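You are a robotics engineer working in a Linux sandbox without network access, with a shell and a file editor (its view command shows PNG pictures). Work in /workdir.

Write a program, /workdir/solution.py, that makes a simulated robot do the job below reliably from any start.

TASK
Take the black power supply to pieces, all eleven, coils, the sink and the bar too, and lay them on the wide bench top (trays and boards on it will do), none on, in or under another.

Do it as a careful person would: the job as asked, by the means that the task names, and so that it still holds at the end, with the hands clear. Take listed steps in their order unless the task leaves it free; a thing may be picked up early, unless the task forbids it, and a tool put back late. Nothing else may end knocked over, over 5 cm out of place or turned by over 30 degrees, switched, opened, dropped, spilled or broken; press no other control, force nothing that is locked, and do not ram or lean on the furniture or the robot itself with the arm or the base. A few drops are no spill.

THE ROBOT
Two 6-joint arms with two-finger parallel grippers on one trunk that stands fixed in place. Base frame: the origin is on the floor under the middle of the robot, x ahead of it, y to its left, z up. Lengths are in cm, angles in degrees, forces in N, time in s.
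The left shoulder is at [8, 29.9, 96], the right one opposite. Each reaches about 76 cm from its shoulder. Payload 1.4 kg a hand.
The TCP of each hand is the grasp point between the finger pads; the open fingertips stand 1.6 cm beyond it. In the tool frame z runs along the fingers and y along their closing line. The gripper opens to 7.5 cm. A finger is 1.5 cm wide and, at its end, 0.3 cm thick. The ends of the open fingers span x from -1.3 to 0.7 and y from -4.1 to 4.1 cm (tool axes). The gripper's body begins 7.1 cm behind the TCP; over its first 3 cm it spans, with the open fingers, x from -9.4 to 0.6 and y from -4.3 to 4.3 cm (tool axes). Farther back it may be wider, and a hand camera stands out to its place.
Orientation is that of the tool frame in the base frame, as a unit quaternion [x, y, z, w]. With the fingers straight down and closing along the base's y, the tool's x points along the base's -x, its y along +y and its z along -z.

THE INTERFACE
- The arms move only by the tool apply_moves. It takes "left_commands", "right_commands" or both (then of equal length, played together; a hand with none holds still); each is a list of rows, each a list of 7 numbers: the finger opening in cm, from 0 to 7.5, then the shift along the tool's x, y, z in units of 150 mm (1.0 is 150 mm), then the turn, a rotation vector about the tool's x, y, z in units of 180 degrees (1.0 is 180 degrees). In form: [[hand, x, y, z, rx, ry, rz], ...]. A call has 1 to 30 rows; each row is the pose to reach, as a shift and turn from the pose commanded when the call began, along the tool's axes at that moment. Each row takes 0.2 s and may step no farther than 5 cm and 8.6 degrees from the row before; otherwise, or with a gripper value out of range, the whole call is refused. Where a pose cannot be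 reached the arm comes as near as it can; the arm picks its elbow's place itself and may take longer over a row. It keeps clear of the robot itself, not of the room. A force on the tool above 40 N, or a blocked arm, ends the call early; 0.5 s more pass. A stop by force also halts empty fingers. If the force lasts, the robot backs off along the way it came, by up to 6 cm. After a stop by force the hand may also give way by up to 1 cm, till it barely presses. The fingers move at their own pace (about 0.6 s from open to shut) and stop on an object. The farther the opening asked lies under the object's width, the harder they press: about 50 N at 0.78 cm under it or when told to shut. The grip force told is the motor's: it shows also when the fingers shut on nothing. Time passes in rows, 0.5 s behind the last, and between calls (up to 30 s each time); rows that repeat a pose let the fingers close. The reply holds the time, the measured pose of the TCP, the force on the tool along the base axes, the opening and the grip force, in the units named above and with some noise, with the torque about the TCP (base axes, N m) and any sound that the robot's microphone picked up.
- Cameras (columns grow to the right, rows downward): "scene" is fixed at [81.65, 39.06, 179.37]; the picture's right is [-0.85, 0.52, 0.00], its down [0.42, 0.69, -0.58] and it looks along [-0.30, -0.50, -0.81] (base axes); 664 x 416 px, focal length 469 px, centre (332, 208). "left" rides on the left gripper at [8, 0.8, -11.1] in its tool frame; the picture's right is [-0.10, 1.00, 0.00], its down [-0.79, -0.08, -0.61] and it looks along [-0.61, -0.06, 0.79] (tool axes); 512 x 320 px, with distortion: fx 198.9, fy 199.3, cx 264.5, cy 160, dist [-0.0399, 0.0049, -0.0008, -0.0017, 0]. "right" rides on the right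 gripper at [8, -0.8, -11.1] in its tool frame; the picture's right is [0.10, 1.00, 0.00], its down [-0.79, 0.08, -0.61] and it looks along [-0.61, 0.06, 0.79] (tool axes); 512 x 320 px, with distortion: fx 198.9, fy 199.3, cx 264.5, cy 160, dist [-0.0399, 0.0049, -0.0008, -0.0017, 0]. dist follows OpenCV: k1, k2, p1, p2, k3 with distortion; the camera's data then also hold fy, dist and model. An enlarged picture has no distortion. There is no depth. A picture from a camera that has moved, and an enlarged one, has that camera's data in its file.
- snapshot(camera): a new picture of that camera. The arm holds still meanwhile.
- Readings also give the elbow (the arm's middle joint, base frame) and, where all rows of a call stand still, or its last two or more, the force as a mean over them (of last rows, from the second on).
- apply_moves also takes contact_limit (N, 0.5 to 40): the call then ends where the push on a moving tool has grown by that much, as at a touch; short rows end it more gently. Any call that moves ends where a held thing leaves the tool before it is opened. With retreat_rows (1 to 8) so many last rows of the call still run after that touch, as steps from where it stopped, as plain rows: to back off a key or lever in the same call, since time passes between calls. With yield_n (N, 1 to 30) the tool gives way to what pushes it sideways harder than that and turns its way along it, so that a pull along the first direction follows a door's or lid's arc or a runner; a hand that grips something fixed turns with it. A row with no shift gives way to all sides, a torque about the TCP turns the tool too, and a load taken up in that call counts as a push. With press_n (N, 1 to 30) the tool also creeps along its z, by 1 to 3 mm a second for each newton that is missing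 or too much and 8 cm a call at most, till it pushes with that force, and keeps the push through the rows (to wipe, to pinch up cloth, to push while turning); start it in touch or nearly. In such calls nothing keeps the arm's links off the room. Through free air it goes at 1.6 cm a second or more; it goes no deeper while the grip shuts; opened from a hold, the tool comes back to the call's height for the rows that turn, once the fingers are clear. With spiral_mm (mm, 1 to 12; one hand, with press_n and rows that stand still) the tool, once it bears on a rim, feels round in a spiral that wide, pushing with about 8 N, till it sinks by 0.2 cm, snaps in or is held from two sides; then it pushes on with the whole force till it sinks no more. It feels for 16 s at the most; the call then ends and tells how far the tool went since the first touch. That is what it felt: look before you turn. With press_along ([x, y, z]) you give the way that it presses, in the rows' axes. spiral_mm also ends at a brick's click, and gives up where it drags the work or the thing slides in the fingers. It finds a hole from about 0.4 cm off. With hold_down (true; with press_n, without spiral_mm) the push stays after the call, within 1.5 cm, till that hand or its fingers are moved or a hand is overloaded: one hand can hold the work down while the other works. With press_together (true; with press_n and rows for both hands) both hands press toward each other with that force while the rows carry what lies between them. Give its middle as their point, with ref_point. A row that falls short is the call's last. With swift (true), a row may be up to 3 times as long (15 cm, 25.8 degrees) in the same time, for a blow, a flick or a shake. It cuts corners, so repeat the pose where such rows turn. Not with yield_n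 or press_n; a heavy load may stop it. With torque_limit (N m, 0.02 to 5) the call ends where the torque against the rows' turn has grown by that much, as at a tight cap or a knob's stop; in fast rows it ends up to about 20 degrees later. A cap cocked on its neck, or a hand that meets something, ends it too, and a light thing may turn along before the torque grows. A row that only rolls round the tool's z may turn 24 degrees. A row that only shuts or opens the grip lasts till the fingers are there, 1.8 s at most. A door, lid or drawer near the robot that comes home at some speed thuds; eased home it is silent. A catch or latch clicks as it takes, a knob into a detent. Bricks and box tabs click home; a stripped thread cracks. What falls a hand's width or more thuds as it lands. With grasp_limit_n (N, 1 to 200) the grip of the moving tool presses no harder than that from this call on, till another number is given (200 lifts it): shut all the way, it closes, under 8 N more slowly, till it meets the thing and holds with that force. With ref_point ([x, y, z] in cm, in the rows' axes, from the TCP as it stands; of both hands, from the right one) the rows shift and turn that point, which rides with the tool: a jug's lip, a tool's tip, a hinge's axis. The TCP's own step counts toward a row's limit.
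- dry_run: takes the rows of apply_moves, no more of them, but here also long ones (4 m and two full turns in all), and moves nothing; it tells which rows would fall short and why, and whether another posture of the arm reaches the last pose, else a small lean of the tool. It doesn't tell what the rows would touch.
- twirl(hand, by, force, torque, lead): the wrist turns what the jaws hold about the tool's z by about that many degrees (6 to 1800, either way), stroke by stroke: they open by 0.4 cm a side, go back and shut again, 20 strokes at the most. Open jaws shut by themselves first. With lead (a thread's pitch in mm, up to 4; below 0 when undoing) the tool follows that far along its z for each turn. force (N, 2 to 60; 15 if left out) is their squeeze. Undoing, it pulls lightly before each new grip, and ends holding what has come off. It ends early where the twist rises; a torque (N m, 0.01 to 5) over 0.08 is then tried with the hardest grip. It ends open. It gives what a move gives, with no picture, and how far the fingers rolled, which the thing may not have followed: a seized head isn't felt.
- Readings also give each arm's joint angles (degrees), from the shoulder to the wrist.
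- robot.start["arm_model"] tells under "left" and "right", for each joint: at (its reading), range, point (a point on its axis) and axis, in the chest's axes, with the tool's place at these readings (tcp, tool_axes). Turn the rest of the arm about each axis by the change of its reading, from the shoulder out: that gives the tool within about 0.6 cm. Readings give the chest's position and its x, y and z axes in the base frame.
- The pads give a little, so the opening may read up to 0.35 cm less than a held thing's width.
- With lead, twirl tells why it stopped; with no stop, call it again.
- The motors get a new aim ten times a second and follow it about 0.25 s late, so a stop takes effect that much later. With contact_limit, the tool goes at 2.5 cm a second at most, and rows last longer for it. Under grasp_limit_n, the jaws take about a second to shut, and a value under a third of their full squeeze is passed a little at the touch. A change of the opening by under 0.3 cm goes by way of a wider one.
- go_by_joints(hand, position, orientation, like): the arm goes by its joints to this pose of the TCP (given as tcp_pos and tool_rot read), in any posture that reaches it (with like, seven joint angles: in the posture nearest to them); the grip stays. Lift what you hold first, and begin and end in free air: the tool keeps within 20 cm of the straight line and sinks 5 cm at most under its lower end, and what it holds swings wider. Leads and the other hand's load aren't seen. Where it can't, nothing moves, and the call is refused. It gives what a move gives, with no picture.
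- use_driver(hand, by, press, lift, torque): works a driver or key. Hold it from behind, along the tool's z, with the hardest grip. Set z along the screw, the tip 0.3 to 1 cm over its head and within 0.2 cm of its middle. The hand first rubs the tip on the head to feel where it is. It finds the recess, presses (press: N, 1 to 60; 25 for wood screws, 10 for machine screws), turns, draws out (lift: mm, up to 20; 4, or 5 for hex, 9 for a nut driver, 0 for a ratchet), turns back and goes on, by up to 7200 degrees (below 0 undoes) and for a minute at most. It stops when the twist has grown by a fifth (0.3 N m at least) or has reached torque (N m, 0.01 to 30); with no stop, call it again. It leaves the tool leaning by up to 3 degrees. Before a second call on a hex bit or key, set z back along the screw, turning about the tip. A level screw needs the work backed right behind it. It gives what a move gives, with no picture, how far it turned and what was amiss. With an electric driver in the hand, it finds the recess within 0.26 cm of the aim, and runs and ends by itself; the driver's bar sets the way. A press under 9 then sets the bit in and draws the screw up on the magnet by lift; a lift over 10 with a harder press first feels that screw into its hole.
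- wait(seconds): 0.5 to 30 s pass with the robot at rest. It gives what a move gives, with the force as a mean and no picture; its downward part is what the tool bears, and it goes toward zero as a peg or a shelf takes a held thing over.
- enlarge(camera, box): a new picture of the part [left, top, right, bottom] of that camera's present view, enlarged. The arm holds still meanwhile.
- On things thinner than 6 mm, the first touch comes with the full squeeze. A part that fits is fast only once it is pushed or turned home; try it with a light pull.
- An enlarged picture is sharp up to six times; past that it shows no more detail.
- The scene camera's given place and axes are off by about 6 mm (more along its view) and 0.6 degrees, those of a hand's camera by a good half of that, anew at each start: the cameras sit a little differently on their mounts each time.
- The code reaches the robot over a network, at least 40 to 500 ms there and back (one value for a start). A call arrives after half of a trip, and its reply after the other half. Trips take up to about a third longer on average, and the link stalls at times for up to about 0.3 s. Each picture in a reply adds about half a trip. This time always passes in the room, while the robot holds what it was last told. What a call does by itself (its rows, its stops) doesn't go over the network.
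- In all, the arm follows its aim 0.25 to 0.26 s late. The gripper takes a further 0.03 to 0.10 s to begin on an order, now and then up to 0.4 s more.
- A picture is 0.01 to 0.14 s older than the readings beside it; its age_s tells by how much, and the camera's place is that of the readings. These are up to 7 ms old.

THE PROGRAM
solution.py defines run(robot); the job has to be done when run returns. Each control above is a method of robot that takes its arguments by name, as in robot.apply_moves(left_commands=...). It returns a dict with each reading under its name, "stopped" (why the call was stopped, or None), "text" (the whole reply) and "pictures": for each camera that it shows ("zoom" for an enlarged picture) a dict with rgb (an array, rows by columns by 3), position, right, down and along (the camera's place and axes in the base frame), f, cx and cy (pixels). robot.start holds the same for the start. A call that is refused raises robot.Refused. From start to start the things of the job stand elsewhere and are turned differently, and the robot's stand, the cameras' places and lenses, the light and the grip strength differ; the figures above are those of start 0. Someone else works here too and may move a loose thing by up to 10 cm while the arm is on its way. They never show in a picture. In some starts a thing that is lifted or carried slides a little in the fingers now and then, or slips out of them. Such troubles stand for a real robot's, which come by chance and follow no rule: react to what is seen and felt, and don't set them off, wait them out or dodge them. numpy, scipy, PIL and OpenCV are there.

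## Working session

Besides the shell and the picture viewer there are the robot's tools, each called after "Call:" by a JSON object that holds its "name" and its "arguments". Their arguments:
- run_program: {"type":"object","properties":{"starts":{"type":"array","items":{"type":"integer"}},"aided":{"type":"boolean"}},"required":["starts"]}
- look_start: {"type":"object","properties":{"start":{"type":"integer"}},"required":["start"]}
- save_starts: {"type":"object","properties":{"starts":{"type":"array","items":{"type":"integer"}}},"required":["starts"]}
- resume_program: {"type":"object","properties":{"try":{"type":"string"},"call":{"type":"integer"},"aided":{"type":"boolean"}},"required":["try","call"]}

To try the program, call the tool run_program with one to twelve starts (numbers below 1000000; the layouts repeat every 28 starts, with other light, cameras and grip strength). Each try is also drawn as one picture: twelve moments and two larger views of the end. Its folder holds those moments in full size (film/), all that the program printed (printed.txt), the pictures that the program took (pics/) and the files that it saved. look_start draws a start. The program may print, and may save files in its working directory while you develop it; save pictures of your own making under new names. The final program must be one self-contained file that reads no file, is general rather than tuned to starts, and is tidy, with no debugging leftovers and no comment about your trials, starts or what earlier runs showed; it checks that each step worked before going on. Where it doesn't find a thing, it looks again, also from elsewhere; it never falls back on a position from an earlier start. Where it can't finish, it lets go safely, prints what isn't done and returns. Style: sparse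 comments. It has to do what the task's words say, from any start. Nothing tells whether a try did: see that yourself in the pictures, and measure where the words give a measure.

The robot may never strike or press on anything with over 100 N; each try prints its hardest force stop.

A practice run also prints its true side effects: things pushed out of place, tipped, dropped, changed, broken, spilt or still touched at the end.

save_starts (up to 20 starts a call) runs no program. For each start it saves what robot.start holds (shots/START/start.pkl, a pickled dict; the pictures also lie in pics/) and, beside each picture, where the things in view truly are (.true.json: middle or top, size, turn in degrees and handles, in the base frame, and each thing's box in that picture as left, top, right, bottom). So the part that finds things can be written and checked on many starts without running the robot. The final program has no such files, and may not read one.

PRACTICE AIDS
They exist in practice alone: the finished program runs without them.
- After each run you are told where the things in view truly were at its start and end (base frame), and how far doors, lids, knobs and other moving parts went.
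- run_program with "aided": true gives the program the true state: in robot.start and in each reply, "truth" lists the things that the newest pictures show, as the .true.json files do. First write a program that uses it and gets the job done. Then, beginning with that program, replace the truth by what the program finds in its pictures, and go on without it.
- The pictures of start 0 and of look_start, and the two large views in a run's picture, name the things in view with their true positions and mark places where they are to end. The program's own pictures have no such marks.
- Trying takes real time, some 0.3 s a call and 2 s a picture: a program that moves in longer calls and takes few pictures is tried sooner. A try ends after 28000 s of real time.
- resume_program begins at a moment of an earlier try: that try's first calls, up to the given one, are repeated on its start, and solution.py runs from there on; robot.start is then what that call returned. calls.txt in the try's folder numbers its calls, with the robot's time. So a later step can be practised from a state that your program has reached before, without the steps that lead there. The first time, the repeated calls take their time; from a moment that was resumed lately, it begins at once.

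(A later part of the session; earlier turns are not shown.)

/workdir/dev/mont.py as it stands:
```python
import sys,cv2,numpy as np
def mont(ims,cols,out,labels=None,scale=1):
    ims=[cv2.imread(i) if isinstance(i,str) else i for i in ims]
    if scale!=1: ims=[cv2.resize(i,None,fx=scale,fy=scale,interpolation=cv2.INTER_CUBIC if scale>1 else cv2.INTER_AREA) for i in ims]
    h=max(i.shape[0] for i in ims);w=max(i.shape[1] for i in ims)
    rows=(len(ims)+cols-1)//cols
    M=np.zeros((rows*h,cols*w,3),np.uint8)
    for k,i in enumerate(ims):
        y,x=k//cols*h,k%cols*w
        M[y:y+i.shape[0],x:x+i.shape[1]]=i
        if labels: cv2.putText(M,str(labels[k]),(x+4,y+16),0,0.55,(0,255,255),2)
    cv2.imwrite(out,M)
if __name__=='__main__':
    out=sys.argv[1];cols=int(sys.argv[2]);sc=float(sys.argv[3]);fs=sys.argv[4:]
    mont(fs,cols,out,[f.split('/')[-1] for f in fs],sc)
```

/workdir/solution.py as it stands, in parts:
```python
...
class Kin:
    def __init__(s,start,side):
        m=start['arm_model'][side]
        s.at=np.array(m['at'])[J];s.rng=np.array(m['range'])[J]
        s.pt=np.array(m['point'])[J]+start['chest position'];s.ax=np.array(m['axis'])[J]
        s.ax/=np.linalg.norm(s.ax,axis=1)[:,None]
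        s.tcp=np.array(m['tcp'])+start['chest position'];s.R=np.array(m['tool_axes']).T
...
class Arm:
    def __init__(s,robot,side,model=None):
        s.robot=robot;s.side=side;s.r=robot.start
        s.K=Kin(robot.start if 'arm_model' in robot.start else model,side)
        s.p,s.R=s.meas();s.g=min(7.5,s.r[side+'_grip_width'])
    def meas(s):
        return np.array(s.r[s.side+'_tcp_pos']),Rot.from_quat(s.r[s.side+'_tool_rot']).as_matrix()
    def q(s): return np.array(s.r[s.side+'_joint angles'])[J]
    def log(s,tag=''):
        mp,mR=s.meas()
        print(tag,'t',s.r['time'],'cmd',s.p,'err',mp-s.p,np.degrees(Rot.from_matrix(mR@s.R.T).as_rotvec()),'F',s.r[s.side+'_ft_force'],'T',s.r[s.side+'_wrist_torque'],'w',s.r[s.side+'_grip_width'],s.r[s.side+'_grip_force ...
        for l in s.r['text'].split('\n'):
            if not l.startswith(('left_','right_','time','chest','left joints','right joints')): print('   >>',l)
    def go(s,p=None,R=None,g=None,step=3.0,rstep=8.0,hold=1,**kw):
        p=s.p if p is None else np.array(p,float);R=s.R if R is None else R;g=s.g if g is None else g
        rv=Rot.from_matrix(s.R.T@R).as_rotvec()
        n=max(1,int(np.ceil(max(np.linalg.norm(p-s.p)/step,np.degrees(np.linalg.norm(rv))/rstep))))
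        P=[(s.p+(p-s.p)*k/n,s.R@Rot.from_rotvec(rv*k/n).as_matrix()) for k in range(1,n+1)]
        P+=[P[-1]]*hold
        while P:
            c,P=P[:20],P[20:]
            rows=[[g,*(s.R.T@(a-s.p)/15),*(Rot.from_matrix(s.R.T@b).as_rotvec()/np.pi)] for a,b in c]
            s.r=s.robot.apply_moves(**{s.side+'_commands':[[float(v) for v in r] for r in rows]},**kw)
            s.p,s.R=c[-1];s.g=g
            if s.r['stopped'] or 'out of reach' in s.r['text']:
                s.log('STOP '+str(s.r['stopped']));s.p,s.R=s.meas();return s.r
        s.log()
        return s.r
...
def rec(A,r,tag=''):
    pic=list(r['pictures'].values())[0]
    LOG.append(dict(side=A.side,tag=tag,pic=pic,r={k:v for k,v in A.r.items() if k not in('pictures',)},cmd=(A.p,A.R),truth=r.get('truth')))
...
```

```bash
cd /workdir; cat > src/a_core.py <<'E'
"""Takes the black power supply to pieces and lays the pieces apart on the bench."""
import cv2
import numpy as np
from scipy.ndimage import map_coordinates
from scipy.spatial.transform import Rotation

BENCH_Z = 76.0
UP = np.array([0.0, 0.0, 1.0])
JOINTS = [0, 1, 3, 4, 5, 6]
LIMITS = np.array([[-148, 173], [-88, 118], [2, 175], [-88, 88], [2, 178], [-118, 118]], float)
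UPPER_ARM, FOREARM, WRIST_LINK, ELBOW_BEND = 26.4, 25.223, 7.4, 13.76
WRIST = np.array([-4.4, 0.0, -16.63])
FLIP = np.diag([-1.0, 1.0, -1.0])


class Trouble(Exception):
    pass


def rot(axis, deg):
    a = np.radians(np.asarray(deg, float))
    i, j = (axis + 1) % 3, (axis + 2) % 3
    m = np.zeros(a.shape + (3, 3))
    m[..., axis, axis] = 1
    m[..., i, i] = m[..., j, j] = np.cos(a)
    m[..., j, i] = np.sin(a)
    m[..., i, j] = -np.sin(a)
    return m


def rz(deg):
    return rot(2, deg)


def from_rv(deg):
    return Rotation.from_rotvec(deg, degrees=True).as_matrix()


def to_rv(m):
    return Rotation.from_matrix(m).as_rotvec(degrees=True)


def mv(m, v):
    return np.einsum("...ij,...j->...i", m, v)


def tr(m):
    return np.swapaxes(m, -1, -2)


def wrap(deg):
    return (deg + 180) % 360 - 180


def norm(v):
    return np.linalg.norm(v, axis=-1)


def hand(yaw, lean=0.0, side=0.0):
    """Fingers down, camera behind them; lean swings the tips ahead, side to the left."""
    return rz(yaw) @ rot(1, -np.asarray(lean, float)) @ rot(0, side) @ FLIP


def forward(q, sign):
    turn = rz(-sign * q[..., 0])
    a = np.radians(np.stack([q[..., 1], q[..., 1] + q[..., 2] - ELBOW_BEND, q[..., 1:4].sum(-1)], -1))
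    links = np.array([UPPER_ARM, FOREARM, WRIST_LINK])
    wrist = turn[..., 0] * (2 + np.sin(a) @ links)[..., None] + UP * (np.cos(a) @ links)[..., None]
    R = (turn @ rot(1, q[..., 1:4].sum(-1) - 180) @ rot(0, sign * (q[..., 4] - 90))
         @ rz(sign * q[..., 5]) @ FLIP)
    return wrist + [6, 30 * sign, 96] - R @ WRIST, R


def inverse(p, R, sign):
    """Joint angles, and how many degrees they keep from their limits (below 0: out of reach)."""
    w = p + R @ WRIST - [6, 30 * sign, 96]
    azimuth = np.degrees(np.arctan2(w[..., 1], w[..., 0]))
    m = rz(-azimuth) @ R @ FLIP
    pitch = np.degrees(np.arctan2(m[..., 0, 2], m[..., 2, 2]))
    tilt = np.degrees(np.arcsin(np.clip(-m[..., 1, 2], -1, 1)))
    roll = np.degrees(np.arctan2(m[..., 1, 0], m[..., 1, 1]))
    r = norm(w[..., :2]) - 2 + WRIST_LINK * np.sin(np.radians(pitch))
    h = w[..., 2] + WRIST_LINK * np.cos(np.radians(pitch))
    cos = (r * r + h * h - UPPER_ARM ** 2 - FOREARM ** 2) / (2 * UPPER_ARM * FOREARM)
    bend = np.arccos(np.clip(cos, -1, 1))
    q1 = np.degrees(np.arctan2(r, h) - np.arctan2(FOREARM * np.sin(bend), UPPER_ARM + FOREARM * np.cos(bend)))
    q2 = np.degrees(bend) + ELBOW_BEND
    q = np.stack([-sign * azimuth, q1, q2, pitch + 180 - q1 - q2, 90 + sign * tilt, sign * roll], -1)
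    margin = np.minimum(q - LIMITS[:, 0], LIMITS[:, 1] - q).min(-1)
    return q, np.minimum(margin, np.where(cos < 1, np.degrees(bend), 100 * (1 - cos)) - 22)


class Camera:
    """A picture and the pose it was taken from: x_camera = R (x - c)."""

    def __init__(self, pic, R=None, c=None):
        self.pic = pic
        self.f = pic["f"]
        self.centre = np.array([pic["cx"], pic["cy"]]) - 0.5
        if R is None:
            u, _, v = np.linalg.svd(np.array([pic["right"], pic["down"], pic["along"]]))
            R, c = u @ v, np.array(pic["position"], float)
        self.R, self.c = R, c

    def project(self, x):
        v = (np.asarray(x) - self.c) @ self.R.T
        return self.f * v[..., :2] / np.maximum(v[..., 2:], 0.5) + self.centre

    def ray(self, u):
        d = (np.asarray(u, float) - self.centre) / self.f
        return np.concatenate([d, np.ones(d.shape[:-1] + (1,))], -1) @ self.R

    def hit(self, u, z):
        d = self.ray(u)
        return self.c + d * (z - self.c[2]) / d[..., 2:]

    def into(self, R, t):
        return Camera(self.pic, self.R @ R, R.T @ (self.c - t))

    def inside(self, u, border=0):
        h, w = self.pic["rgb"].shape[:2]
        return ((u >= border) & (u <= [w - 1 - border, h - 1 - border])).all(-1)

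    def flatten(self, image, z, x0, y0, nx, ny, step):
        """The image as it lies on the level plane z; columns run along x, rows along y."""
        x, y = np.meshgrid(x0 + step * np.arange(nx), y0 + step * np.arange(ny))
        u = self.project(np.dstack([x, y, np.full_like(x, z)])).astype(np.float32)
        return cv2.remap(image, u[..., 0], u[..., 1], cv2.INTER_LINEAR), self.inside(u)


# Errors of one arm: joint zeros, shift and turn of its base, turn of its camera,
# and a shift and turn that hold only near the present posture.
ARM_SPREAD = np.array([1.2, 1.2, 1.2, 3.5, 2.0, 2.0] + [1.2] * 3 + [0.6] * 3 + [0.4] * 3
                      + [0.1] * 3 + [0.2] * 3)
FINGER_TIP = np.array([0.62, 0.0, 1.6])


class Filter:
    """Kalman filter over both arms' errors and the supply's x, y and yaw."""

    def __init__(self):
        self.x = np.zeros(45)
        self.P = np.diag(np.r_[ARM_SPREAD, ARM_SPREAD, 3, 3, 10] ** 2)

    @property
    def supply(self):
        return rz(self.x[44]), np.array([self.x[42], self.x[43], BENCH_Z])

    def loosen_supply(self, cm, deg):
        self.P[42:, 42:] += np.diag([cm, cm, deg]) ** 2

    def forget_local(self, arm, travel):
        k = np.arange(15, 21) + arm.first
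        keep = np.exp(-travel / 15)
        self.x[k] *= keep
        self.P[k] *= keep
        self.P[:, k] *= keep
        self.P[k, k] += (1 - keep ** 2) * ARM_SPREAD[15:] ** 2

    def predict(self, arm, pic, x=None):
        """The camera in the supply's frame, and its Jacobian (shift in cm, turn in degrees)."""
        xs = (self.x if x is None else x) + np.vstack([np.zeros(45), 0.01 * np.eye(45)])
        R, c = arm.camera_pose(pic, xs[:, arm.first:arm.first + 21])
        turn = rz(xs[:, 44])
        c = mv(tr(turn), c - np.c_[xs[:, 42:44], np.full(46, BENCH_Z)])
        R = R @ turn
        return Camera(pic, R[0], c[0]), np.c_[c[1:] - c[0], to_rv(tr(R[1:]) @ R[0])].T / 0.01

    def surprise(self, arm, seen, noise):
        cam, J = self.predict(arm, seen.pic)
        e = np.r_[seen.c - cam.c, to_rv(seen.R.T @ cam.R)]
        return e @ np.linalg.solve(J @ self.P @ J.T + noise, e)

    def update(self, arm, seen, noise):
        x = self.x
        for _ in range(3):
            cam, J = self.predict(arm, seen.pic, x)
            e = np.r_[seen.c - cam.c, to_rv(seen.R.T @ cam.R)] + J @ (x - self.x)
            gain = self.P @ J.T @ np.linalg.inv(J @ self.P @ J.T + noise)
            x = self.x + gain @ e
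        self.x = x
        self.P = self.P - gain @ J @ self.P
        self.P = (self.P + self.P.T) / 2


class Arm:
    """One arm, moved in true bench coordinates through the filter's model of its errors."""

    def __init__(self, robot, name, belief):
        self.robot, self.name, self.belief = robot, name, belief
        self.sign = s = 1 if name == "left" else -1
        self.first = 0 if s > 0 else 21
        self.reply = robot.start
        self.cmd = self.read()
        self.opening = 7.5
        self.cam_at = np.array([8.04, 0.78 * s, -11.07])
        u, _, v = np.linalg.svd([[-0.0972 * s, 0.9953, 0], [-0.787, -0.077 * s, -0.612],
                                 [-0.6091, -0.0593 * s, 0.7909]])
        self.cam_axes = u @ v
        self.tip_seen = self.cam_axes @ (FINGER_TIP - self.cam_at)

    def get(self, key):
        return np.array(self.reply[self.name + "_" + key], float)

    def read(self):
        return self.get("tcp_pos"), Rotation.from_quat(self.get("tool_rot")).as_matrix()

    @property
    def errors(self):
        return self.belief.x[self.first:self.first + 21]

    @property
    def width(self):
        return float(self.get("grip_width"))

    def true(self, p, R, e=None):
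        e = self.errors if e is None else e
        q = inverse(p, R, self.sign)[0]
        p0, R0 = forward(q, self.sign)
        p1, R1 = forward(q + e[..., :6], self.sign)
        base, turn = np.array([6, 30 * self.sign, 96]), from_rv(e[..., 9:12])
        p = mv(turn, p1 + p - p0 - base) + base + e[..., 6:9] + e[..., 15:18]
        return p, from_rv(e[..., 18:21]) @ turn @ R1 @ tr(R0) @ R

    def to_read(self, p, R):
        rp, rR = p, R
        for _ in range(4):
            tp, tR = self.true(rp, rR)
            rp, rR = rp + p - tp, R @ tr(tR) @ rR
        return rp, rR

    def pose(self):
        return self.true(*self.read())

    def aim(self):
        return self.true(*self.cmd)

    def margin(self, p, R):
        return inverse(*self.to_read(p, R), self.sign)[1]

    def mounted(self, p, R, e=None):
        e = self.errors if e is None else e
        axes = self.cam_axes @ from_rv(e[..., 12:15])
        return axes @ tr(R), p + mv(R, FINGER_TIP - mv(tr(axes), self.tip_seen))

    def tool_in(self, pic, e=None):
        cam = Camera(pic)
        R = cam.R.T @ self.cam_axes
        return self.true(cam.c - R @ self.cam_at, R, e)

    def camera_pose(self, pic, e=None):
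        return self.mounted(*self.tool_in(pic, e), e)

    def pixels(self, points, p, R):
        """Where points would lie in the whole picture, were the hand at p, R."""
        axes, c = self.mounted(p, R)
        v = (points - c[..., None, :]) @ tr(axes)
        return 199 * v[..., :2] / np.maximum(v[..., 2:], 0.5) + [264.5, 160]

    def enlarge(self, box):
        box = [int(round(v)) for v in box]
        return self.robot.enlarge(camera=self.name, box=box)["pictures"]["zoom"]

    def photo(self, points, border=8):
        u = np.clip(self.pixels(np.asarray(points, float), *self.pose()), 0, [512, 320])
        low, high = u.min(0) - border, u.max(0) + border
        half = np.clip(((high - low) / [3.2, 2]).max(), 27, 160) * np.array([1.6, 1])
        middle = np.clip((low + high) / 2, half, [512, 320] - half)
        pic = self.enlarge(np.r_[middle - half, middle + half])
        return Camera(pic, *self.camera_pose(pic))

    def play(self, ps, Rs, opening=None, **options):
        """Runs poses given as readings; returns why it stopped early, or None."""
        if opening is not None:
            self.opening = float(np.clip(opening, 0, 7.5))
        for i in range(0, len(ps), 30):
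            p0, R0 = self.cmd
            p, R = ps[i:i + 30], Rs[i:i + 30]
            rows = np.c_[np.full(len(p), self.opening), (p - p0) @ R0 / 15, to_rv(R0.T @ R) / 180]
            self.reply = self.robot.apply_moves(**{self.name + "_commands": rows.tolist()}, **options)
            self.cmd = p[-1], R[-1]
            self.belief.forget_local(self, norm(p[-1] - p0) + norm(to_rv(R0.T @ R[-1])) / 5)
            stop = self.reply["stopped"] or ("out of reach" if "out of reach" in self.reply["text"] else None)
            if stop:
                self.cmd = self.read()
                return stop
        return None

    def move(self, way, opening=None, step=2.5, turn=8.0, hold=0, **options):
        """Straight lines through the true poses in way."""
        p0, R0 = self.cmd
        ps, Rs = [], []
        for pose in way:
            p, R = self.to_read(np.asarray(pose[0], float), pose[1])
            rv = to_rv(R0.T @ R)
            n = int(max(norm(p - p0) / step, norm(rv) / turn)) + 1
            t = np.arange(1, n + 1)[:, None] / n
            ps += list(p0 + t * (p - p0))
            Rs += list(R0 @ from_rv(t * rv))
            p0, R0 = p, R
        return self.play(np.array(ps + [p0] * hold), np.array(Rs + [R0] * hold), opening, **options)

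    def shift(self, by, **options):
        p, R = self.aim()
        return self.move([(p + by, R)], **options)

    def grip(self, opening, rows=1, **options):
        return self.play(np.array([self.cmd[0]] * rows), np.array([self.cmd[1]] * rows), opening, **options)

    def settle(self, p, R, within=0.1, tries=4):
        """Works off what friction and sag leave between the hand and p, R."""
        goal = self.to_read(np.asarray(p, float), R)
        for _ in range(tries):
            at = self.read()
            miss, twist = goal[0] - at[0], to_rv(goal[1] @ at[1].T)
            if norm(miss) < within and norm(twist) < 1:
                break
            miss, twist = miss / max(1, norm(miss) / 3), twist / max(1, norm(twist) / 6)
            if self.play((self.cmd[0] + miss)[None], (from_rv(twist) @ self.cmd[1])[None]):
                break
        return norm(goal[0] - self.read()[0])
E
cat > src/b_vision.py <<'E'


def brightness(pic):
    return cv2.GaussianBlur(np.sqrt(pic["rgb"].astype(np.float32).mean(2) / 255), (0, 0), 0.6)


def outline(x0, x1, y0, y1, z, sign=0):
    c = np.array([(x0, y0, z), (x1, y0, z), (x1, y1, z), (x0, y1, z)], float)
    return [(c[i], c[(i + 1) % 4], sign) for i in range(4)]


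def dots(edges, step=0.25):
    """Points along edges, with their direction and the sign of the step in brightness."""
    points, along, signs = [], [], []
    for a, b, sign in edges:
        a, b = np.array(a, float), np.array(b, float)
        n = max(2, int(norm(b - a) / step))
        points += list(a + (np.arange(n)[:, None] + 0.5) / n * (b - a))
        along += [(b - a) / norm(b - a)] * n
        signs += [sign] * n
    return np.array(points), np.array(along), np.array(signs)


def seek_edges(cam, image, model, reach, least=0.035):
    points, along, signs = model
    u = cam.project(points)
    d = cam.project(points + 0.05 * along) - u
    d /= norm(d)[:, None] + 1e-9
    n = np.c_[-d[:, 1], d[:, 0]]
    s = np.arange(-reach - 1, reach + 1.01, 0.5)
    line = u[:, None] + s[:, None] * n[:, None]
    profile = sum(map_coordinates(image, np.moveaxis(line + k * d[:, None], 2, 0)[::-1], order=1, mode="nearest")
                  for k in (-1, 0, 1)) / 3
    slope, s = profile[:, 2:] - profile[:, :-2], s[1:-1]
    slope = np.where(signs[:, None] == 0, np.abs(slope), slope * signs[:, None])
    j = np.clip(np.argmax(slope * np.exp(-0.3 * (s / reach) ** 2), 1), 1, len(s) - 2)
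    a, b, c = (slope[np.arange(len(j)), j + k] for k in (-1, 0, 1))
    off = s[j] + 0.5 * np.clip(0.5 * (a - c) / np.minimum(a - 2 * b + c, -1e-6), -1, 1)
    return u + off[:, None] * n, n, (b > least) & cam.inside(u, 2)


def fit_edges(cam, image, model, spread, reaches=(12, 6, 3, 2, 2), least=0.035):
    """Moves the camera till the model's edges meet the picture's; gives the fit's information too."""
    points, start, prior = model[0], cam, np.linalg.inv(spread)
    for reach in reaches:
        found, n, ok = seek_edges(cam, image, model, reach, least)
        scale = max(0.4, reach / 4)
        for _ in range(5):
            v = (points - cam.c) @ cam.R.T
            miss = ((cam.project(points) - found) * n).sum(1)
            a = np.c_[n, -(n * v[:, :2]).sum(1) / v[:, 2]] * cam.f / v[:, 2:] @ cam.R
            J = np.c_[-a, np.radians(np.cross(a, points - cam.c))]
            w = ok / (1 + (miss / scale) ** 2) ** 2 / (2 * scale) ** 2
            info = J.T @ (J * w[:, None])
            e = np.r_[cam.c - start.c, to_rv(cam.R.T @ start.R)]
            d = -np.linalg.solve(info + prior, J.T @ (w * miss) + prior @ e)
            cam = Camera(cam.pic, cam.R @ from_rv(d[3:]).T, cam.c + d[:3])
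    miss = ((cam.project(points) - found) * n).sum(1)
    return cam, ok & (np.abs(miss) < 0.9), info


# The supply's own frame: origin under its middle, the fan's wall toward -y.
HOOD_TOP = 8.4
RATING = (-6.7, -2.08, -5.5, -1.28)
SCRAP = (2.16, 6.22, 3.29, 4.74)
HOOD_EDGES = dots(outline(-7.5, 7.5, -7, 7, HOOD_TOP, 1) + outline(*RATING, HOOD_TOP, -1)
                  + outline(*SCRAP, HOOD_TOP, -1))
HOOD_CORNERS = np.array([(x, y, HOOD_TOP) for x in (-7.5, 7.5) for y in (-7, 7)])
SCREWS = np.array([(5.0, -6.2, 0.0), (-5.0, 6.2, 0.0)])


def match_hood(cam, image, reach, turns, step=0.15):
    n, m = int(6.8 / step), int(reach / step)
    x, y = np.meshgrid(*[np.arange(-n, n + 1) * step] * 2)
    pattern = np.zeros(x.shape, np.float32)
    for x0, x1, y0, y1 in (RATING, SCRAP):
        pattern[(x > x0) & (x < x1) & (y > y0) & (y < y1)] = 1
    best = (-1, cam)
    for turn in turns:
        turned = cam.into(rz(turn), np.zeros(3))
        flat, seen = turned.flatten(image, HOOD_TOP, *[-(n + m) * step] * 2, *[2 * (n + m) + 1] * 2, step)
        flat[~seen] = 0.4
        _, score, _, at = cv2.minMaxLoc(cv2.matchTemplate(flat, pattern, cv2.TM_CCOEFF_NORMED))
        if score > best[0]:
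            best = score, turned.into(np.eye(3), np.r_[(np.array(at) - m) * step, 0])
    return best
E
cat > dev/hooks.py <<'E'


# ---- development hooks ----
import pickle, os
np.set_printoptions(precision=2, suppress=True, linewidth=200)
LOG = []
def state(a, tag=''):
    p, R = a.pose(); cp, cR = a.cmd; rp, rR = a.read()
    Rs, ts = a.belief.supply
    print(tag, a.name[0], 't', a.reply['time'], 'p', p, 'loc', Rs.T @ (p - ts), 'lag', rp - cp, to_rv(rR @ cR.T), 'F', a.get('ft_force'), 'T', a.get('wrist_torque'), 'w', a.width, a.get('grip_force'))
    for l in a.reply['text'].split('\n'):
        if not l.startswith(('left_', 'right_', 'time', 'chest', 'left joints', 'right joints')): print('   >>', l)
def keep(a, pic, tag):
    LOG.append(dict(side=a.name, tag=tag, pic=pic, x=a.belief.x.copy(), P=a.belief.P.copy(), tip=a.tip_seen.copy(), cam=a.camera_pose(pic), tool=a.tool_in(pic), opening=a.width))
def dump():
    pickle.dump(LOG, open('log.pkl', 'wb'))
def find(r, name):
    return [t for t in r['truth'] if t['name'] == name]
E
cat > dev/x1.py <<'E'
def look(a, coarse=False):
    B=a.belief;Rs,ts=B.supply
    pic=a.photo(HOOD_CORNERS@Rs.T+ts,25 if coarse else 10).pic
    cam,J=B.predict(a,pic);g=brightness(pic)
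    sc,c1=match_hood(cam,g,5,(-8,-4,0,4,8)) if coarse else (1,cam)
    seen,ok,info=fit_edges(c1,g,HOOD_EDGES,np.diag([2,2,2,5,5,5.])**2)
    noise=np.linalg.inv(info+1e-3*np.eye(6))
    print('look',round(sc,2),ok.sum(),'surprise',round(B.surprise(a,seen,noise),1),seen.c-cam.c,to_rv(seen.R.T@cam.R))
    B.update(a,seen,noise);keep(a,pic,'hood')
def run(robot):
    B=Filter();h=find(robot.start,'black supply hood')[0]
    B.x[42:]=[*h['centre'][:2],h['yaw']];c=np.array(h['centre'])
    L=Arm(robot,'left',B);Rr=Arm(robot,'right',B)
    print(os.getcwd(),os.listdir('.'),os.path.exists('/workdir/dev'))
    try:
        Rr.move([([25,-35,100],hand(0))])
        for d,R in (([0,0,98],hand(-20,5)),([-4,6,95],hand(-60,5)),([2,-4,94],hand(20,5)),([2,0,93],hand(-30,0))):
            L.move([(np.r_[c[:2],0]+d,R)]);state(L);look(L,True)
        for k in (0,1):
            Rs,ts=B.supply;s=Rs@SCREWS[k]+ts
            az=np.degrees(np.arctan2(s[1]-30,s[0]-6));R=hand(az)
            L.move([(s+[0,0,14],R)],opening=3.0);print('settle',L.settle(s+[0,0,14],R));look(L)
            Rs,ts=B.supply;s=Rs@SCREWS[k]+ts
            L.move([(s+[0,0,10.4],R)],step=1);state(L,'down')
            for i in range(4): L.settle(s+[0,0,10.4],R,0.01,1);state(L,'settle')
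            keep(L,L.photo([s+[0,0,9]],30).pic,'pre')
            L.grip(0,grasp_limit_n=20);state(L,'shut')
            keep(L,L.photo([s+[0,0,9]],30).pic,'shut')
            for i in range(3):
                L.reply=robot.twirl(hand='left',by=-1800,force=15,lead=-1.0);L.cmd=L.read();state(L,'twirl')
                print(find(L.reply,'brass hood screw'))
                keep(L,L.photo([s+[0,0,9]],30).pic,'tw')
                if L.get('grip_force')>5: break
            L.opening=0
            L.shift([0,0,4],step=.5);state(L,'lifted');keep(L,L.photo([L.pose()[0]],30).pic,'lifted')
            p=np.array([c[0]+4*k,c[1]+36,90]);L.move([(p,hand(0))]);L.move([(p*[1,1,0]+[0,0,78.3],hand(0))],step=1);state(L,'put')
            L.grip(3);L.move([(p,hand(0))]);keep(L,L.photo([p*[1,1,0]+[0,0,77]],10).pic,'put')
            L.move([(np.r_[c[:2],0]+[2,0,93],hand(-30,0))]);look(L,True)
    finally: dump()
E
cat > dev/build.sh <<'E'
#!/bin/bash
# usage: build.sh file...  (appended after the sources)
cd /workdir; cat src/a_core.py src/b_vision.py dev/hooks.py "$@" > solution.py; python3 -c "import solution"
E
chmod +x dev/build.sh; dev/build.sh dev/x1.py; python3 - <<'E'
import sys;sys.path.insert(0,'/workdir')
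from solution import *
st=pickle.load(open('/workdir/shots/1/start.pkl','rb'))
class Rb: start=st
B=Filter()
for n in('left','right'):
    a=Arm(Rb,n,B);q=a.get('joint angles')[JOINTS];print(forward(q,a.sign)[0],a.read()[0],inverse(*a.read(),a.sign),q)
    q=np.array([30,40,70,50,120,-60.]);print(inverse(*forward(q,a.sign),a.sign))
d=pickle.load(open('/workdir/runs/006_start1/log.pkl','rb'))['log']
for e in d[:3]+d[-7:-4]:
    Rb.start=e['r'];a=Arm(Rb,e['side'],B);print(inverse(*a.read(),a.sign),a.get('joint angles')[JOINTS],B.predict(a,e['pic'])[0].c)
E
```

```text
[28.6  17.   99.44] [28.62 17.02 99.43] (array([25.84,  6.53, 94.49, 79.48, 90.26, 25.61]), np.float64(8.516049069380543)) [25.9  6.6 94.4 79.6 90.3 25.7]
(array([ 30.,  40.,  70.,  50., 120., -60.]), np.float64(34.24000000000001))
[ 31.42 -11.48  99.32] [ 31.43 -11.46  99.34] (array([32.04, 17.33, 81.42, 80.92, 90.34, 31.92]), np.float64(7.07883109631689)) [32.  17.4 81.4 81.  90.3 31.9]
(array([ 30.,  40.,  70.,  50., 120., -60.]), np.float64(34.24000000000001))
(array([ 35.4 ,  44.59,  56.87,  67.17, 110.43,  33.12]), np.float64(20.830745200398383)) [ 35.4  44.6  56.9  67.1 110.4  33. ] [34.82  4.81 23.24]
(array([ 20.01,  38.23,  55.38,  78.58,  73.02, -22.12]), np.float64(9.417833728563494)) [ 20.   38.2  55.4  78.5  73.1 -22. ] [39.16 21.62 29.53]
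(array([20.45, 27.34, 89.33, 51.23, 86.59, 88.67]), np.float64(29.32815972638234)) [20.4 27.3 89.4 51.2 86.6 88.6] [39.26  3.97 25.69]
(array([ 42.26,  17.85,  75.3 ,  61.71, 103.52,   5.28]), np.float64(26.288453584587927)) [ 42.3  17.9  75.2  61.8 103.5   5.3] [ 28.11 -11.14  32.79]
(array([ 48.39,  45.6 ,  38.4 ,  80.62,  91.06, -19.97]), np.float64(2.6440859071522596)) [ 48.4  45.5  38.6  80.5  91.1 -19.9] [34.29 -5.7  31.52]
(array([ 48.39,  45.6 ,  38.4 ,  80.62,  91.06, -19.97]), np.float64(2.6440859071522596)) [ 48.4  45.5  38.6  80.5  91.1 -19.9] [34.29 -5.7  31.53]
```

Call:
{"name": "run_program", "arguments": {"starts": [27], "aided": true}}

```text
start 27: the program ran to its end; ended at 348 s after 66 calls; force stops 0; side effects: st screw2 on the floor; picture: runs/007_start27/film.png
truly, at the start (base frame, cm): wide bench top top [50.0, -2.0, 76.0], turned -90.0 degrees; black supply chassis middle [37.9, 10.2, 80.1], turned -91.0 degrees; dusty supply fan middle [32.5, 13.2, 80.2], turned -91.0 degrees; black supply hood middle [37.9, 10.2, 81.4], turned -91.0 degrees; brass hood screw middle [44.2, 15.1, 84.9], turned -91.0 degrees; brass hood screw middle [31.6, 5.2, 84.9], turned -91.0 degrees; thumb screw middle [64.2, 15.0, 84.9], turned -90.0 degrees; dust brush middle [60.0, 33.0, 76.8], turned -86.0 degrees; sponge middle [69.0, 22.0, 77.6]; supply hood middle [70.0, 10.0, 80.4], turned -90.0 degrees; choke core middle [60.6, -24.7, 77.8], turned -125.0 degrees; sleeved loom middle [68.9, 34.6, 76.8]; pliers middle [65.4, -12.8, 76.8], turned -15.0 degrees; dead supply board middle [69.5, 10.0, 79.2], turned -90.0 degrees; copper coil middle [60.2, -26.0, 77.8], turned -125.0 degrees; copper coil middle [61.6, -23.9, 77.8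], turned -125.0 degrees
truly, at the end (base frame, cm): wide bench top top [50.0, -2.0, 76.0], turned -90.0 degrees; black supply chassis middle [37.8, 10.1, 80.1], turned -91.0 degrees; dusty supply fan middle [32.4, 13.2, 80.2], turned -91.0 degrees; black supply hood middle [37.8, 10.1, 81.4], turned -91.0 degrees; brass hood screw middle [44.1, 16.7, 85.1], turned 176.0 degrees; brass hood screw middle [53.1, -16.1, 0.7], turned -123.0 degrees; thumb screw middle [64.2, 15.0, 84.9], turned -90.0 degrees; supply hood middle [70.0, 10.0, 80.4], turned -90.0 degrees; dead supply board middle [69.5, 10.0, 79.2], turned -90.0 degrees; dust brush middle [60.0, 33.0, 76.8], turned -86.0 degrees; dead power supply middle [69.5, 10.0, 80.1], turned -90.0 degrees; sponge middle [69.0, 22.0, 77.6]; thumb screw middle [75.8, 5.0, 84.9], turned -90.0 degrees; pliers middle [65.4, -12.8, 76.8], turned -15.0 degrees; scrap card middle [73.5, -3.5, 76.6], turned -118.0 degrees; supply rocker switch middle [72.4, 31.6, 80.6], turned to -11.0 degrees (shut -11.0, open 11.0)
truly, parts that move: scrap scale tare button slides from 0 (shut) to 2 (open) mm: -0 at the start, -0 to -0 on the way, -0 at the end; supply fan wheel turns from 0 (shut) to 360 (open) degrees: 0 at the start, 0 to 0 on the way, 0 at the end; supply rocker switch turns from -11 (shut) to 11 (open) degrees: -11 at the start, -11 to -11 on the way, -11 at the end
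02] w 3.01 0.1
settle l t 181.5 p [43.56 15.48 86.55] loc [-4.94  6.2  10.55] lag [-0.   -0.3   0.76] [-0.49 -0.45 -0.22] F [-3.9  0.4  1.5] T [ 0.07 -0.02  0.01] w 3.01 0.0
settle l t 182.4 p [43.59 15.49 86.54] loc [-4.95  6.23 10.54] lag [ 0.03 -0.35  0.9 ] [-0.63 -0.57 -0.13] F [-0.3 -0.1  4.5] T [ 0.05 -0.03 -0.03] w 3.01 0.1
settle l t 183.2 p [43.6  15.49 86.56] loc [-4.95  6.24 10.56] lag [ 0.07 -0.4   1.06] [-0.76 -0.7  -0.04] F [ 1.6 -1.8  4.6] T [ 0.08  0.02 -0.04] w 3.01 0.0
shut l t 185.9 p [43.55 15.35 86.57] loc [-4.81  6.19 10.57] lag [ 0.02 -0.54  1.07] [-0.76 -0.7  -0.04] F [ 1.1 -0.9  4.9] T [0.08 0.05 0.02] w 1.19 16.4
twirl l t 253.9 p [43.16 15.4  86.99] loc [-4.87  5.8  10.99] lag [0. 0. 0.] [0. 0. 0.] F [0.1 0.1 0.5] T [0.03 0.01 0.03] w 6.07 0.0
   >> fingers rolled: -640.0
   >> strokes: 5
[{'name': 'brass hood screw', 'centre': [44.1, 15.0, 85.0], 'size': [1.3, 1.3, 2.2], 'yaw': -171.0, 'tilt': 0, 'foot_top_z': [83.9, 86.1]}, {'name': 'brass hood screw', 'centre': [53.1, -16.1, 0.7], 'size': [1.3, 1.3, 2.2], 'yaw': -123.0, 'tilt': 90, 'foot_top_z': [-0.2, 1.5]}]
twirl l t 329.2 p [43.15 15.27 87.63] loc [-4.74  5.78 11.63] lag [0. 0. 0.] [0. 0. 0.] F [-0.5 -0.4  0. ] T [-0.02  0.01  0.01] w 0.01 0.0
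   >> fingers rolled: -720.0
   >> strokes: 5
   >> stopped: the grip shut on nothing
[{'name': 'brass hood screw', 'centre': [44.1, 16.7, 85.1], 'size': [1.3, 1.3, 2.2], 'yaw': 176.0, 'tilt': 90, 'foot_top_z': [84.4, 85.9]}, {'name': 'brass hood screw', 'centre': [53.1, -16.1, 0.7], 'size': [1.3, 1.3, 2.2], 'yaw': -123.0, 'tilt': 90, 'foot_top_z': [-0.2, 1.5]}]
twirl l t 331.6 p [43.15 15.27 87.63] loc [-4.74  5.78 11.63] lag [0. 0. 0.] [0. 0. 0.] F [ 0.1  0.5 -0.3] T [ 0.   -0.01  0.02] w 0.01 0.1
   >> fingers rolled: 0.0
   >> strokes: 0
   >> stopped: the jaws are shut, and hold nothing
[{'name': 'brass hood screw', 'centre': [44.1, 16.7, 85.1], 'size': [1.3, 1.3, 2.2], 'yaw': 176.0, 'tilt': 90, 'foot_top_z': [84.4, 85.9]}, {'name': 'brass hood screw', 'centre': [53.1, -16.1, 0.7], 'size': [1.3, 1.3, 2.2], 'yaw': -123.0, 'tilt': 90, 'foot_top_z': [-0.2, 1.5]}]
lifted l t 334.3 p [43.09 15.2  91.12] loc [-4.67  5.72 15.12] lag [-0.08 -0.06 -0.51] [ 0.14  0.39 -0.16] F [ 1.5 -1.4 -0.5] T [ 0.01  0.   -0.04] w 0.01 0.1
put l t 341.0 p [42.13 46.14 78.5 ] loc [-35.61   5.07   2.5 ] lag [ 0.23 -0.07  0.2 ] [ 0.13 -0.26 -0.44] F [0.6 0.  2. ] T [0.01 0.02 0.  ] w 0.01 0.0
look 0.83 263 surprise 8.3 [-0.17  0.06 -0.01] [0.09 0.05 0.41]
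```

```bash
cd /workdir; head -42 runs/007_start27/printed.txt | cut -c1-230; cat > dev/show.py <<'E'
import sys;sys.path.insert(0,'/workdir/dev')
from mont import *
import pickle
# show.py run cols scale tags|slice
d=pickle.load(open(f'/workdir/runs/{sys.argv[1]}/log.pkl','rb'))
d=list(enumerate(d));cols=int(sys.argv[2]);sc=float(sys.argv[3])
for a in sys.argv[4:]:
    if ':' in a: d=eval(f'd[{a}]')
    elif a[0].isdigit(): d=[e for e in d if e[0] in eval(f'[{a}]')]
    else: d=[e for e in d if e[1]['tag'].startswith(tuple(a.split(',')))]
mont([e['pic']['rgb'][...,::-1].copy() for i,e in d],cols,'/workdir/viz/a.png',[f"{i} {e['tag']}" for i,e in d],sc)
E
python3 dev/show.py 007_start27 4 0.9 4:16
```

```text
/workdir/runs/007_start27 ['.link', 'solution.py', 'printed.txt', 'pics'] True
 l t 4.9 p [37.96 10.46 98.28] loc [-0.26  0.06 22.28] lag [0.06 0.26 0.28] [-0.32 -0.06  0.52] F [-3.3  2.  -1.5] T [ 0.01  0.02 -0.01] w 7.52 0.0
look 0.88 278 surprise 1.2 [-0.21 -0.38  0.55] [-0.37  2.64 -0.64]
 l t 7.2 p [34.01 16.13 94.92] loc [-5.75 -4.06 18.92] lag [ 0.11 -0.07 -0.08] [0.3  0.08 0.17] F [-0.8  0.1  0.5] T [-0.01  0.    0.03] w 7.52 0.1
look 0.9 207 surprise 9.5 [-0.32  0.5  -0.17] [-0.58 -0.41 -0.6 ]
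 l t 10.2 p [39.9   6.31 94.18] loc [ 4.13  2.24 18.18] lag [0.04 0.11 0.15] [-0.12 -0.09 -0.03] F [-1.8  2.  -1.5] T [-0.04 -0.06 -0.03] w 7.52 0.0
look 0.93 292 surprise 2.7 [ 0.27  0.04 -0.05] [0.18 0.31 0.21]
 l t 12.6 p [40.   10.11 93.2 ] loc [ 0.5  2.5 17.2] lag [ 0.13 -0.13  0.2 ] [-0.06 -0.51  0.17] F [-1.2  0.2  0. ] T [ 0.   -0.01 -0.02] w 7.52 0.0
look 0.79 268 surprise 4.7 [-0.09 -0.11  0.05] [ 0.09  0.32 -0.15]
settle 0.058450499831301135
look 1 234 surprise 5.5 [ 0.1   0.24 -0.02] [0.09 0.23 0.22]
down l t 19.9 p [31.31  5.39 86.63] loc [ 4.99 -6.18 10.63] lag [0.04 0.02 0.24] [-0.13 -0.52 -0.23] F [0.3 0.5 1. ] T [0. 0. 0.] w 3.01 0.1
settle l t 20.7 p [31.25  5.38 86.55] loc [ 5.   -6.24 10.55] lag [0.01 0.02 0.39] [-0.01 -0.64 -0.13] F [-1.2  1.4  1.5] T [-0.06  0.02 -0.02] w 3.01 0.0
settle l t 21.6 p [31.32  5.42 86.52] loc [ 4.96 -6.16 10.52] lag [0.05 0.05 0.51] [-0.   -0.71 -0.13] F [-0.6 -0.4  1.8] T [ 0.01  0.   -0.02] w 3.01 0.1
settle l t 22.4 p [31.3   5.39 86.52] loc [ 4.99 -6.18 10.52] lag [0.07 0.06 0.63] [ 0.01 -0.78 -0.14] F [-0.2  0.1  3.5] T [-0.02  0.01 -0.01] w 3.01 0.0
settle l t 23.3 p [31.3   5.39 86.5 ] loc [ 4.99 -6.18 10.5 ] lag [0.09 0.07 0.73] [ 0.02 -0.86 -0.15] F [ 0.2 -0.3  4. ] T [0.   0.02 0.01] w 3.01 0.1
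shut l t 25.8 p [31.24  5.29 86.51] loc [ 5.09 -6.25 10.51] lag [ 0.03 -0.03  0.75] [-0.42 -0.41  0.2 ] F [-0.3 -1.4  3.7] T [ 0.11 -0.06 -0.02] w 1.18 18.2
twirl l t 87.0 p [31.05  5.54 87.25] loc [ 4.84 -6.43 11.25] lag [0. 0. 0.] [0. 0. 0.] F [ 0.1 -0.6 -0.3] T [-0.02  0.    0.02] w 1.99 0.0
   >> fingers rolled: -820.0
   >> strokes: 6
[{'name': 'brass hood screw', 'centre': [44.2, 15.0, 84.9], 'size': [1.3, 1.3, 2.2], 'yaw': -91.0, 'tilt': 0, 'foot_top_z': [83.8, 86.0]}, {'name': 'brass hood screw', 'centre': [31.6, 5.3, 85.1], 'size': [1.3, 1.3, 2.2], 'yaw': 7
twirl l t 154.9 p [30.82  5.3  88.15] loc [ 5.07 -6.66 12.15] lag [0. 0. 0.] [0. 0. 0.] F [-0.2 -0.1 -0.1] T [ 0.   -0.03 -0.03] w 0.04 0.2
   >> heard: thud, thud
   >> fingers rolled: -613.0
   >> strokes: 5
   >> stopped: the grip shut on nothing
[{'name': 'brass hood screw', 'centre': [44.1, 15.0, 84.9], 'size': [1.3, 1.3, 2.2], 'yaw': -91.0, 'tilt': 0, 'foot_top_z': [83.8, 86.0]}, {'name': 'brass hood screw', 'centre': [53.1, -16.1, 0.7], 'size': [1.3, 1.3, 2.2], 'yaw': 
twirl l t 157.2 p [30.82  5.3  88.15] loc [ 5.07 -6.66 12.15] lag [0. 0. 0.] [0. 0. 0.] F [-0.4  0.4 -0.6] T [0.02 0.03 0.02] w 0.04 0.0
   >> fingers rolled: 0.0
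   >> strokes: 0
   >> stopped: the jaws are shut, and hold nothing
[{'name': 'brass hood screw', 'centre': [44.1, 15.0, 84.9], 'size': [1.3, 1.3, 2.2], 'yaw': -91.0, 'tilt': 0, 'foot_top_z': [83.8, 86.0]}, {'name': 'brass hood screw', 'centre': [53.1, -16.1, 0.7], 'size': [1.3, 1.3, 2.2], 'yaw': 
lifted l t 159.7 p [30.79  5.29 91.77] loc [ 5.08 -6.7  15.77] lag [-0.04 -0.   -0.39] [ 0.38  0.26 -0.01] F [-0.6 -0.1 -0.5] T [-0.01 -0.01  0.01] w 0.04 0.0
put l t 167.3 p [38.27 46.02 78.55] loc [-35.47   1.72   2.55] lag [ 0.38 -0.18  0.25] [ 0.3  -0.39 -0.44] F [1.7 0.6 0.6] T [0.   0.04 0.01] w 0.04 0.0
look 0.8 261 surprise 5.8 [-0.21  0.05  0.  ] [0.1  0.13 0.18]
settle 0.09156390227815965
look 1 257 surprise 5.6 [ 0.   -0.14  0.02] [-0.26  0.14 -0.18]
down l t 179.8 p [43.55 15.4  86.78] loc [-4.86  6.18 10.78] lag [-0.03 -0.13  0.4 ] [-0.23 -0.2  -0.29] F [ 0.5 -0.3 -0.4] T [0.01 0.01 0.03] w 3.01 0.0
settle l t 180.7 p [43.59 15.42 86.61] loc [-4.89  6.23 10.61] lag [-0.   -0.25  0.61] [-0.38 -0.44 -0.31] F [ 1.3 -0.3  2.9] T [0.05 0.02 0.02] w 3.01 0.1
settle l t 181.5 p [43.56 15.48 86.55] loc [-4.94  6.2  10.55] lag [-0.   -0.3   0.76] [-0.49 -0.45 -0.22] F [-3.9  0.4  1.5] T [ 0.07 -0.02  0.01] w 3.01 0.0
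settle l t 182.4 p [43.59 15.49 86.54] loc [-4.95  6.23 10.54] lag [ 0.03 -0.35  0.9 ] [-0.63 -0.57 -0.13] F [-0.3 -0.1  4.5] T [ 0.05 -0.03 -0.03] w 3.01 0.1
settle l t 183.2 p [43.6  15.49 86.56] loc [-4.95  6.24 10.56] lag [ 0.07 -0.4   1.06] [-0.76 -0.7  -0.04] F [ 1.6 -1.8  4.6] T [ 0.08  0.02 -0.04] w 3.01 0.0
```

View /workdir/viz/a.png

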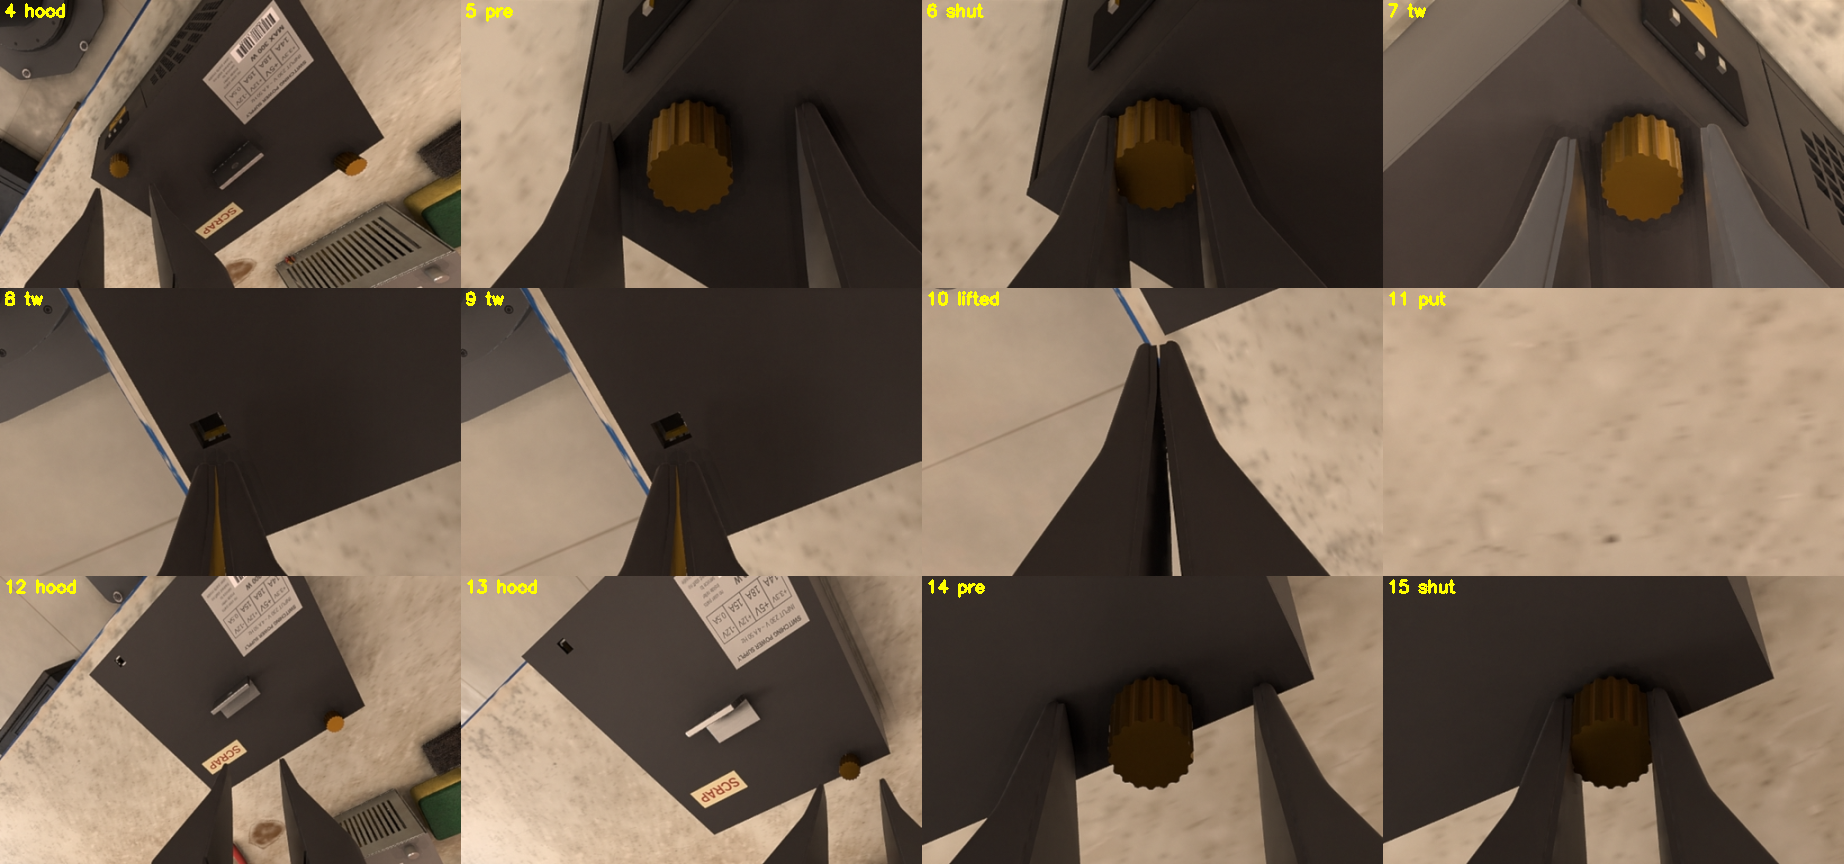

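```bash
cd /workdir; cat > dev/tips2.py <<'E'
import sys;sys.path[:0]=['/workdir','/workdir/dev']
from solution import *;from mont import *
def tip(cam,g,guess):
    u=cam.project(guess);x0,y0=int(u[0]-24),int(u[1]-22)
    w=cv2.resize(g[y0:y0+64,x0:x0+48],None,fx=4,fy=4,interpolation=cv2.INTER_CUBIC)
    lo,hi=np.percentile(w,[5,60]);m=(w<(lo+hi)/2).astype(np.uint8)
    n,lab=cv2.connectedComponents(m);k=np.bincount(lab[-1][m[-1]>0]).argmax();m=lab==k
    top=np.nonzero(m.sum(1)>=8)[0][0];xs=np.nonzero(m[top+6:top+14])[1]
    return np.array([x0+(xs.mean()+.5)/4-.5,y0+top/4-.5]),top
ims=[]
for run in ('006_start1','006_start7','006_start27'):
    D=pickle.load(open(f'runs/{run}/log.pkl','rb'))
    for e in D['log']:
        if e['tag'] in('f7.5','f4'):
            class Rb: start=e['r']
            a=Arm(Rb,e['side'],Filter());cam=Camera(e['pic'],a.cam_axes,a.cam_at);g=brightness(e['pic'])
            h=a.width/2+.15
            (u0,t0),(u1,t1)=[tip(cam,g,FINGER_TIP+[0,s*h,0]) for s in(-1,1)]
            d0,d1=cam.ray(u0),cam.ray(u1)
            s=np.linalg.lstsq(np.c_[-d0,d1],[0,2*h,0],rcond=None);mid=cam.c+(s[0][0]*d0+s[0][1]*d1)/2
            print(run,e['side'],e['tag'],t0,t1,mid,np.sqrt(s[1]))
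            if e['tag']=='f7.5':
              for u in(u0,u1):
                x,y=int(u[0])-24,int(u[1])-16;im=cv2.resize(e['pic']['rgb'][y:y+56,x:x+48,::-1],None,fx=6,fy=6,interpolation=cv2.INTER_CUBIC)
                cv2.circle(im,tuple(((u-[x,y]+.5)*6).astype(int)),2,(0,0,255),-1);ims.append(im)
mont(ims,6,'viz/a.png')
E
python3 dev/tips2.py
```

```text
Traceback (most recent call last):
  File "/workdir/dev/tips2.py", line 18, in <module>
    (u0,t0),(u1,t1)=[tip(cam,g,FINGER_TIP+[0,s*h,0]) for s in(-1,1)]
                     ~~~^^^^^^^^^^^^^^^^^^^^^^^^^^^^
  File "/workdir/dev/tips2.py", line 7, in tip
    n,lab=cv2.connectedComponents(m);k=np.bincount(lab[-1][m[-1]>0]).argmax();m=lab==k
                                       ~~~~~~~~~~~~~~~~~~~~~~~~~~~~~~~~~~~~^^
ValueError: attempt to get argmax of an empty sequence
```

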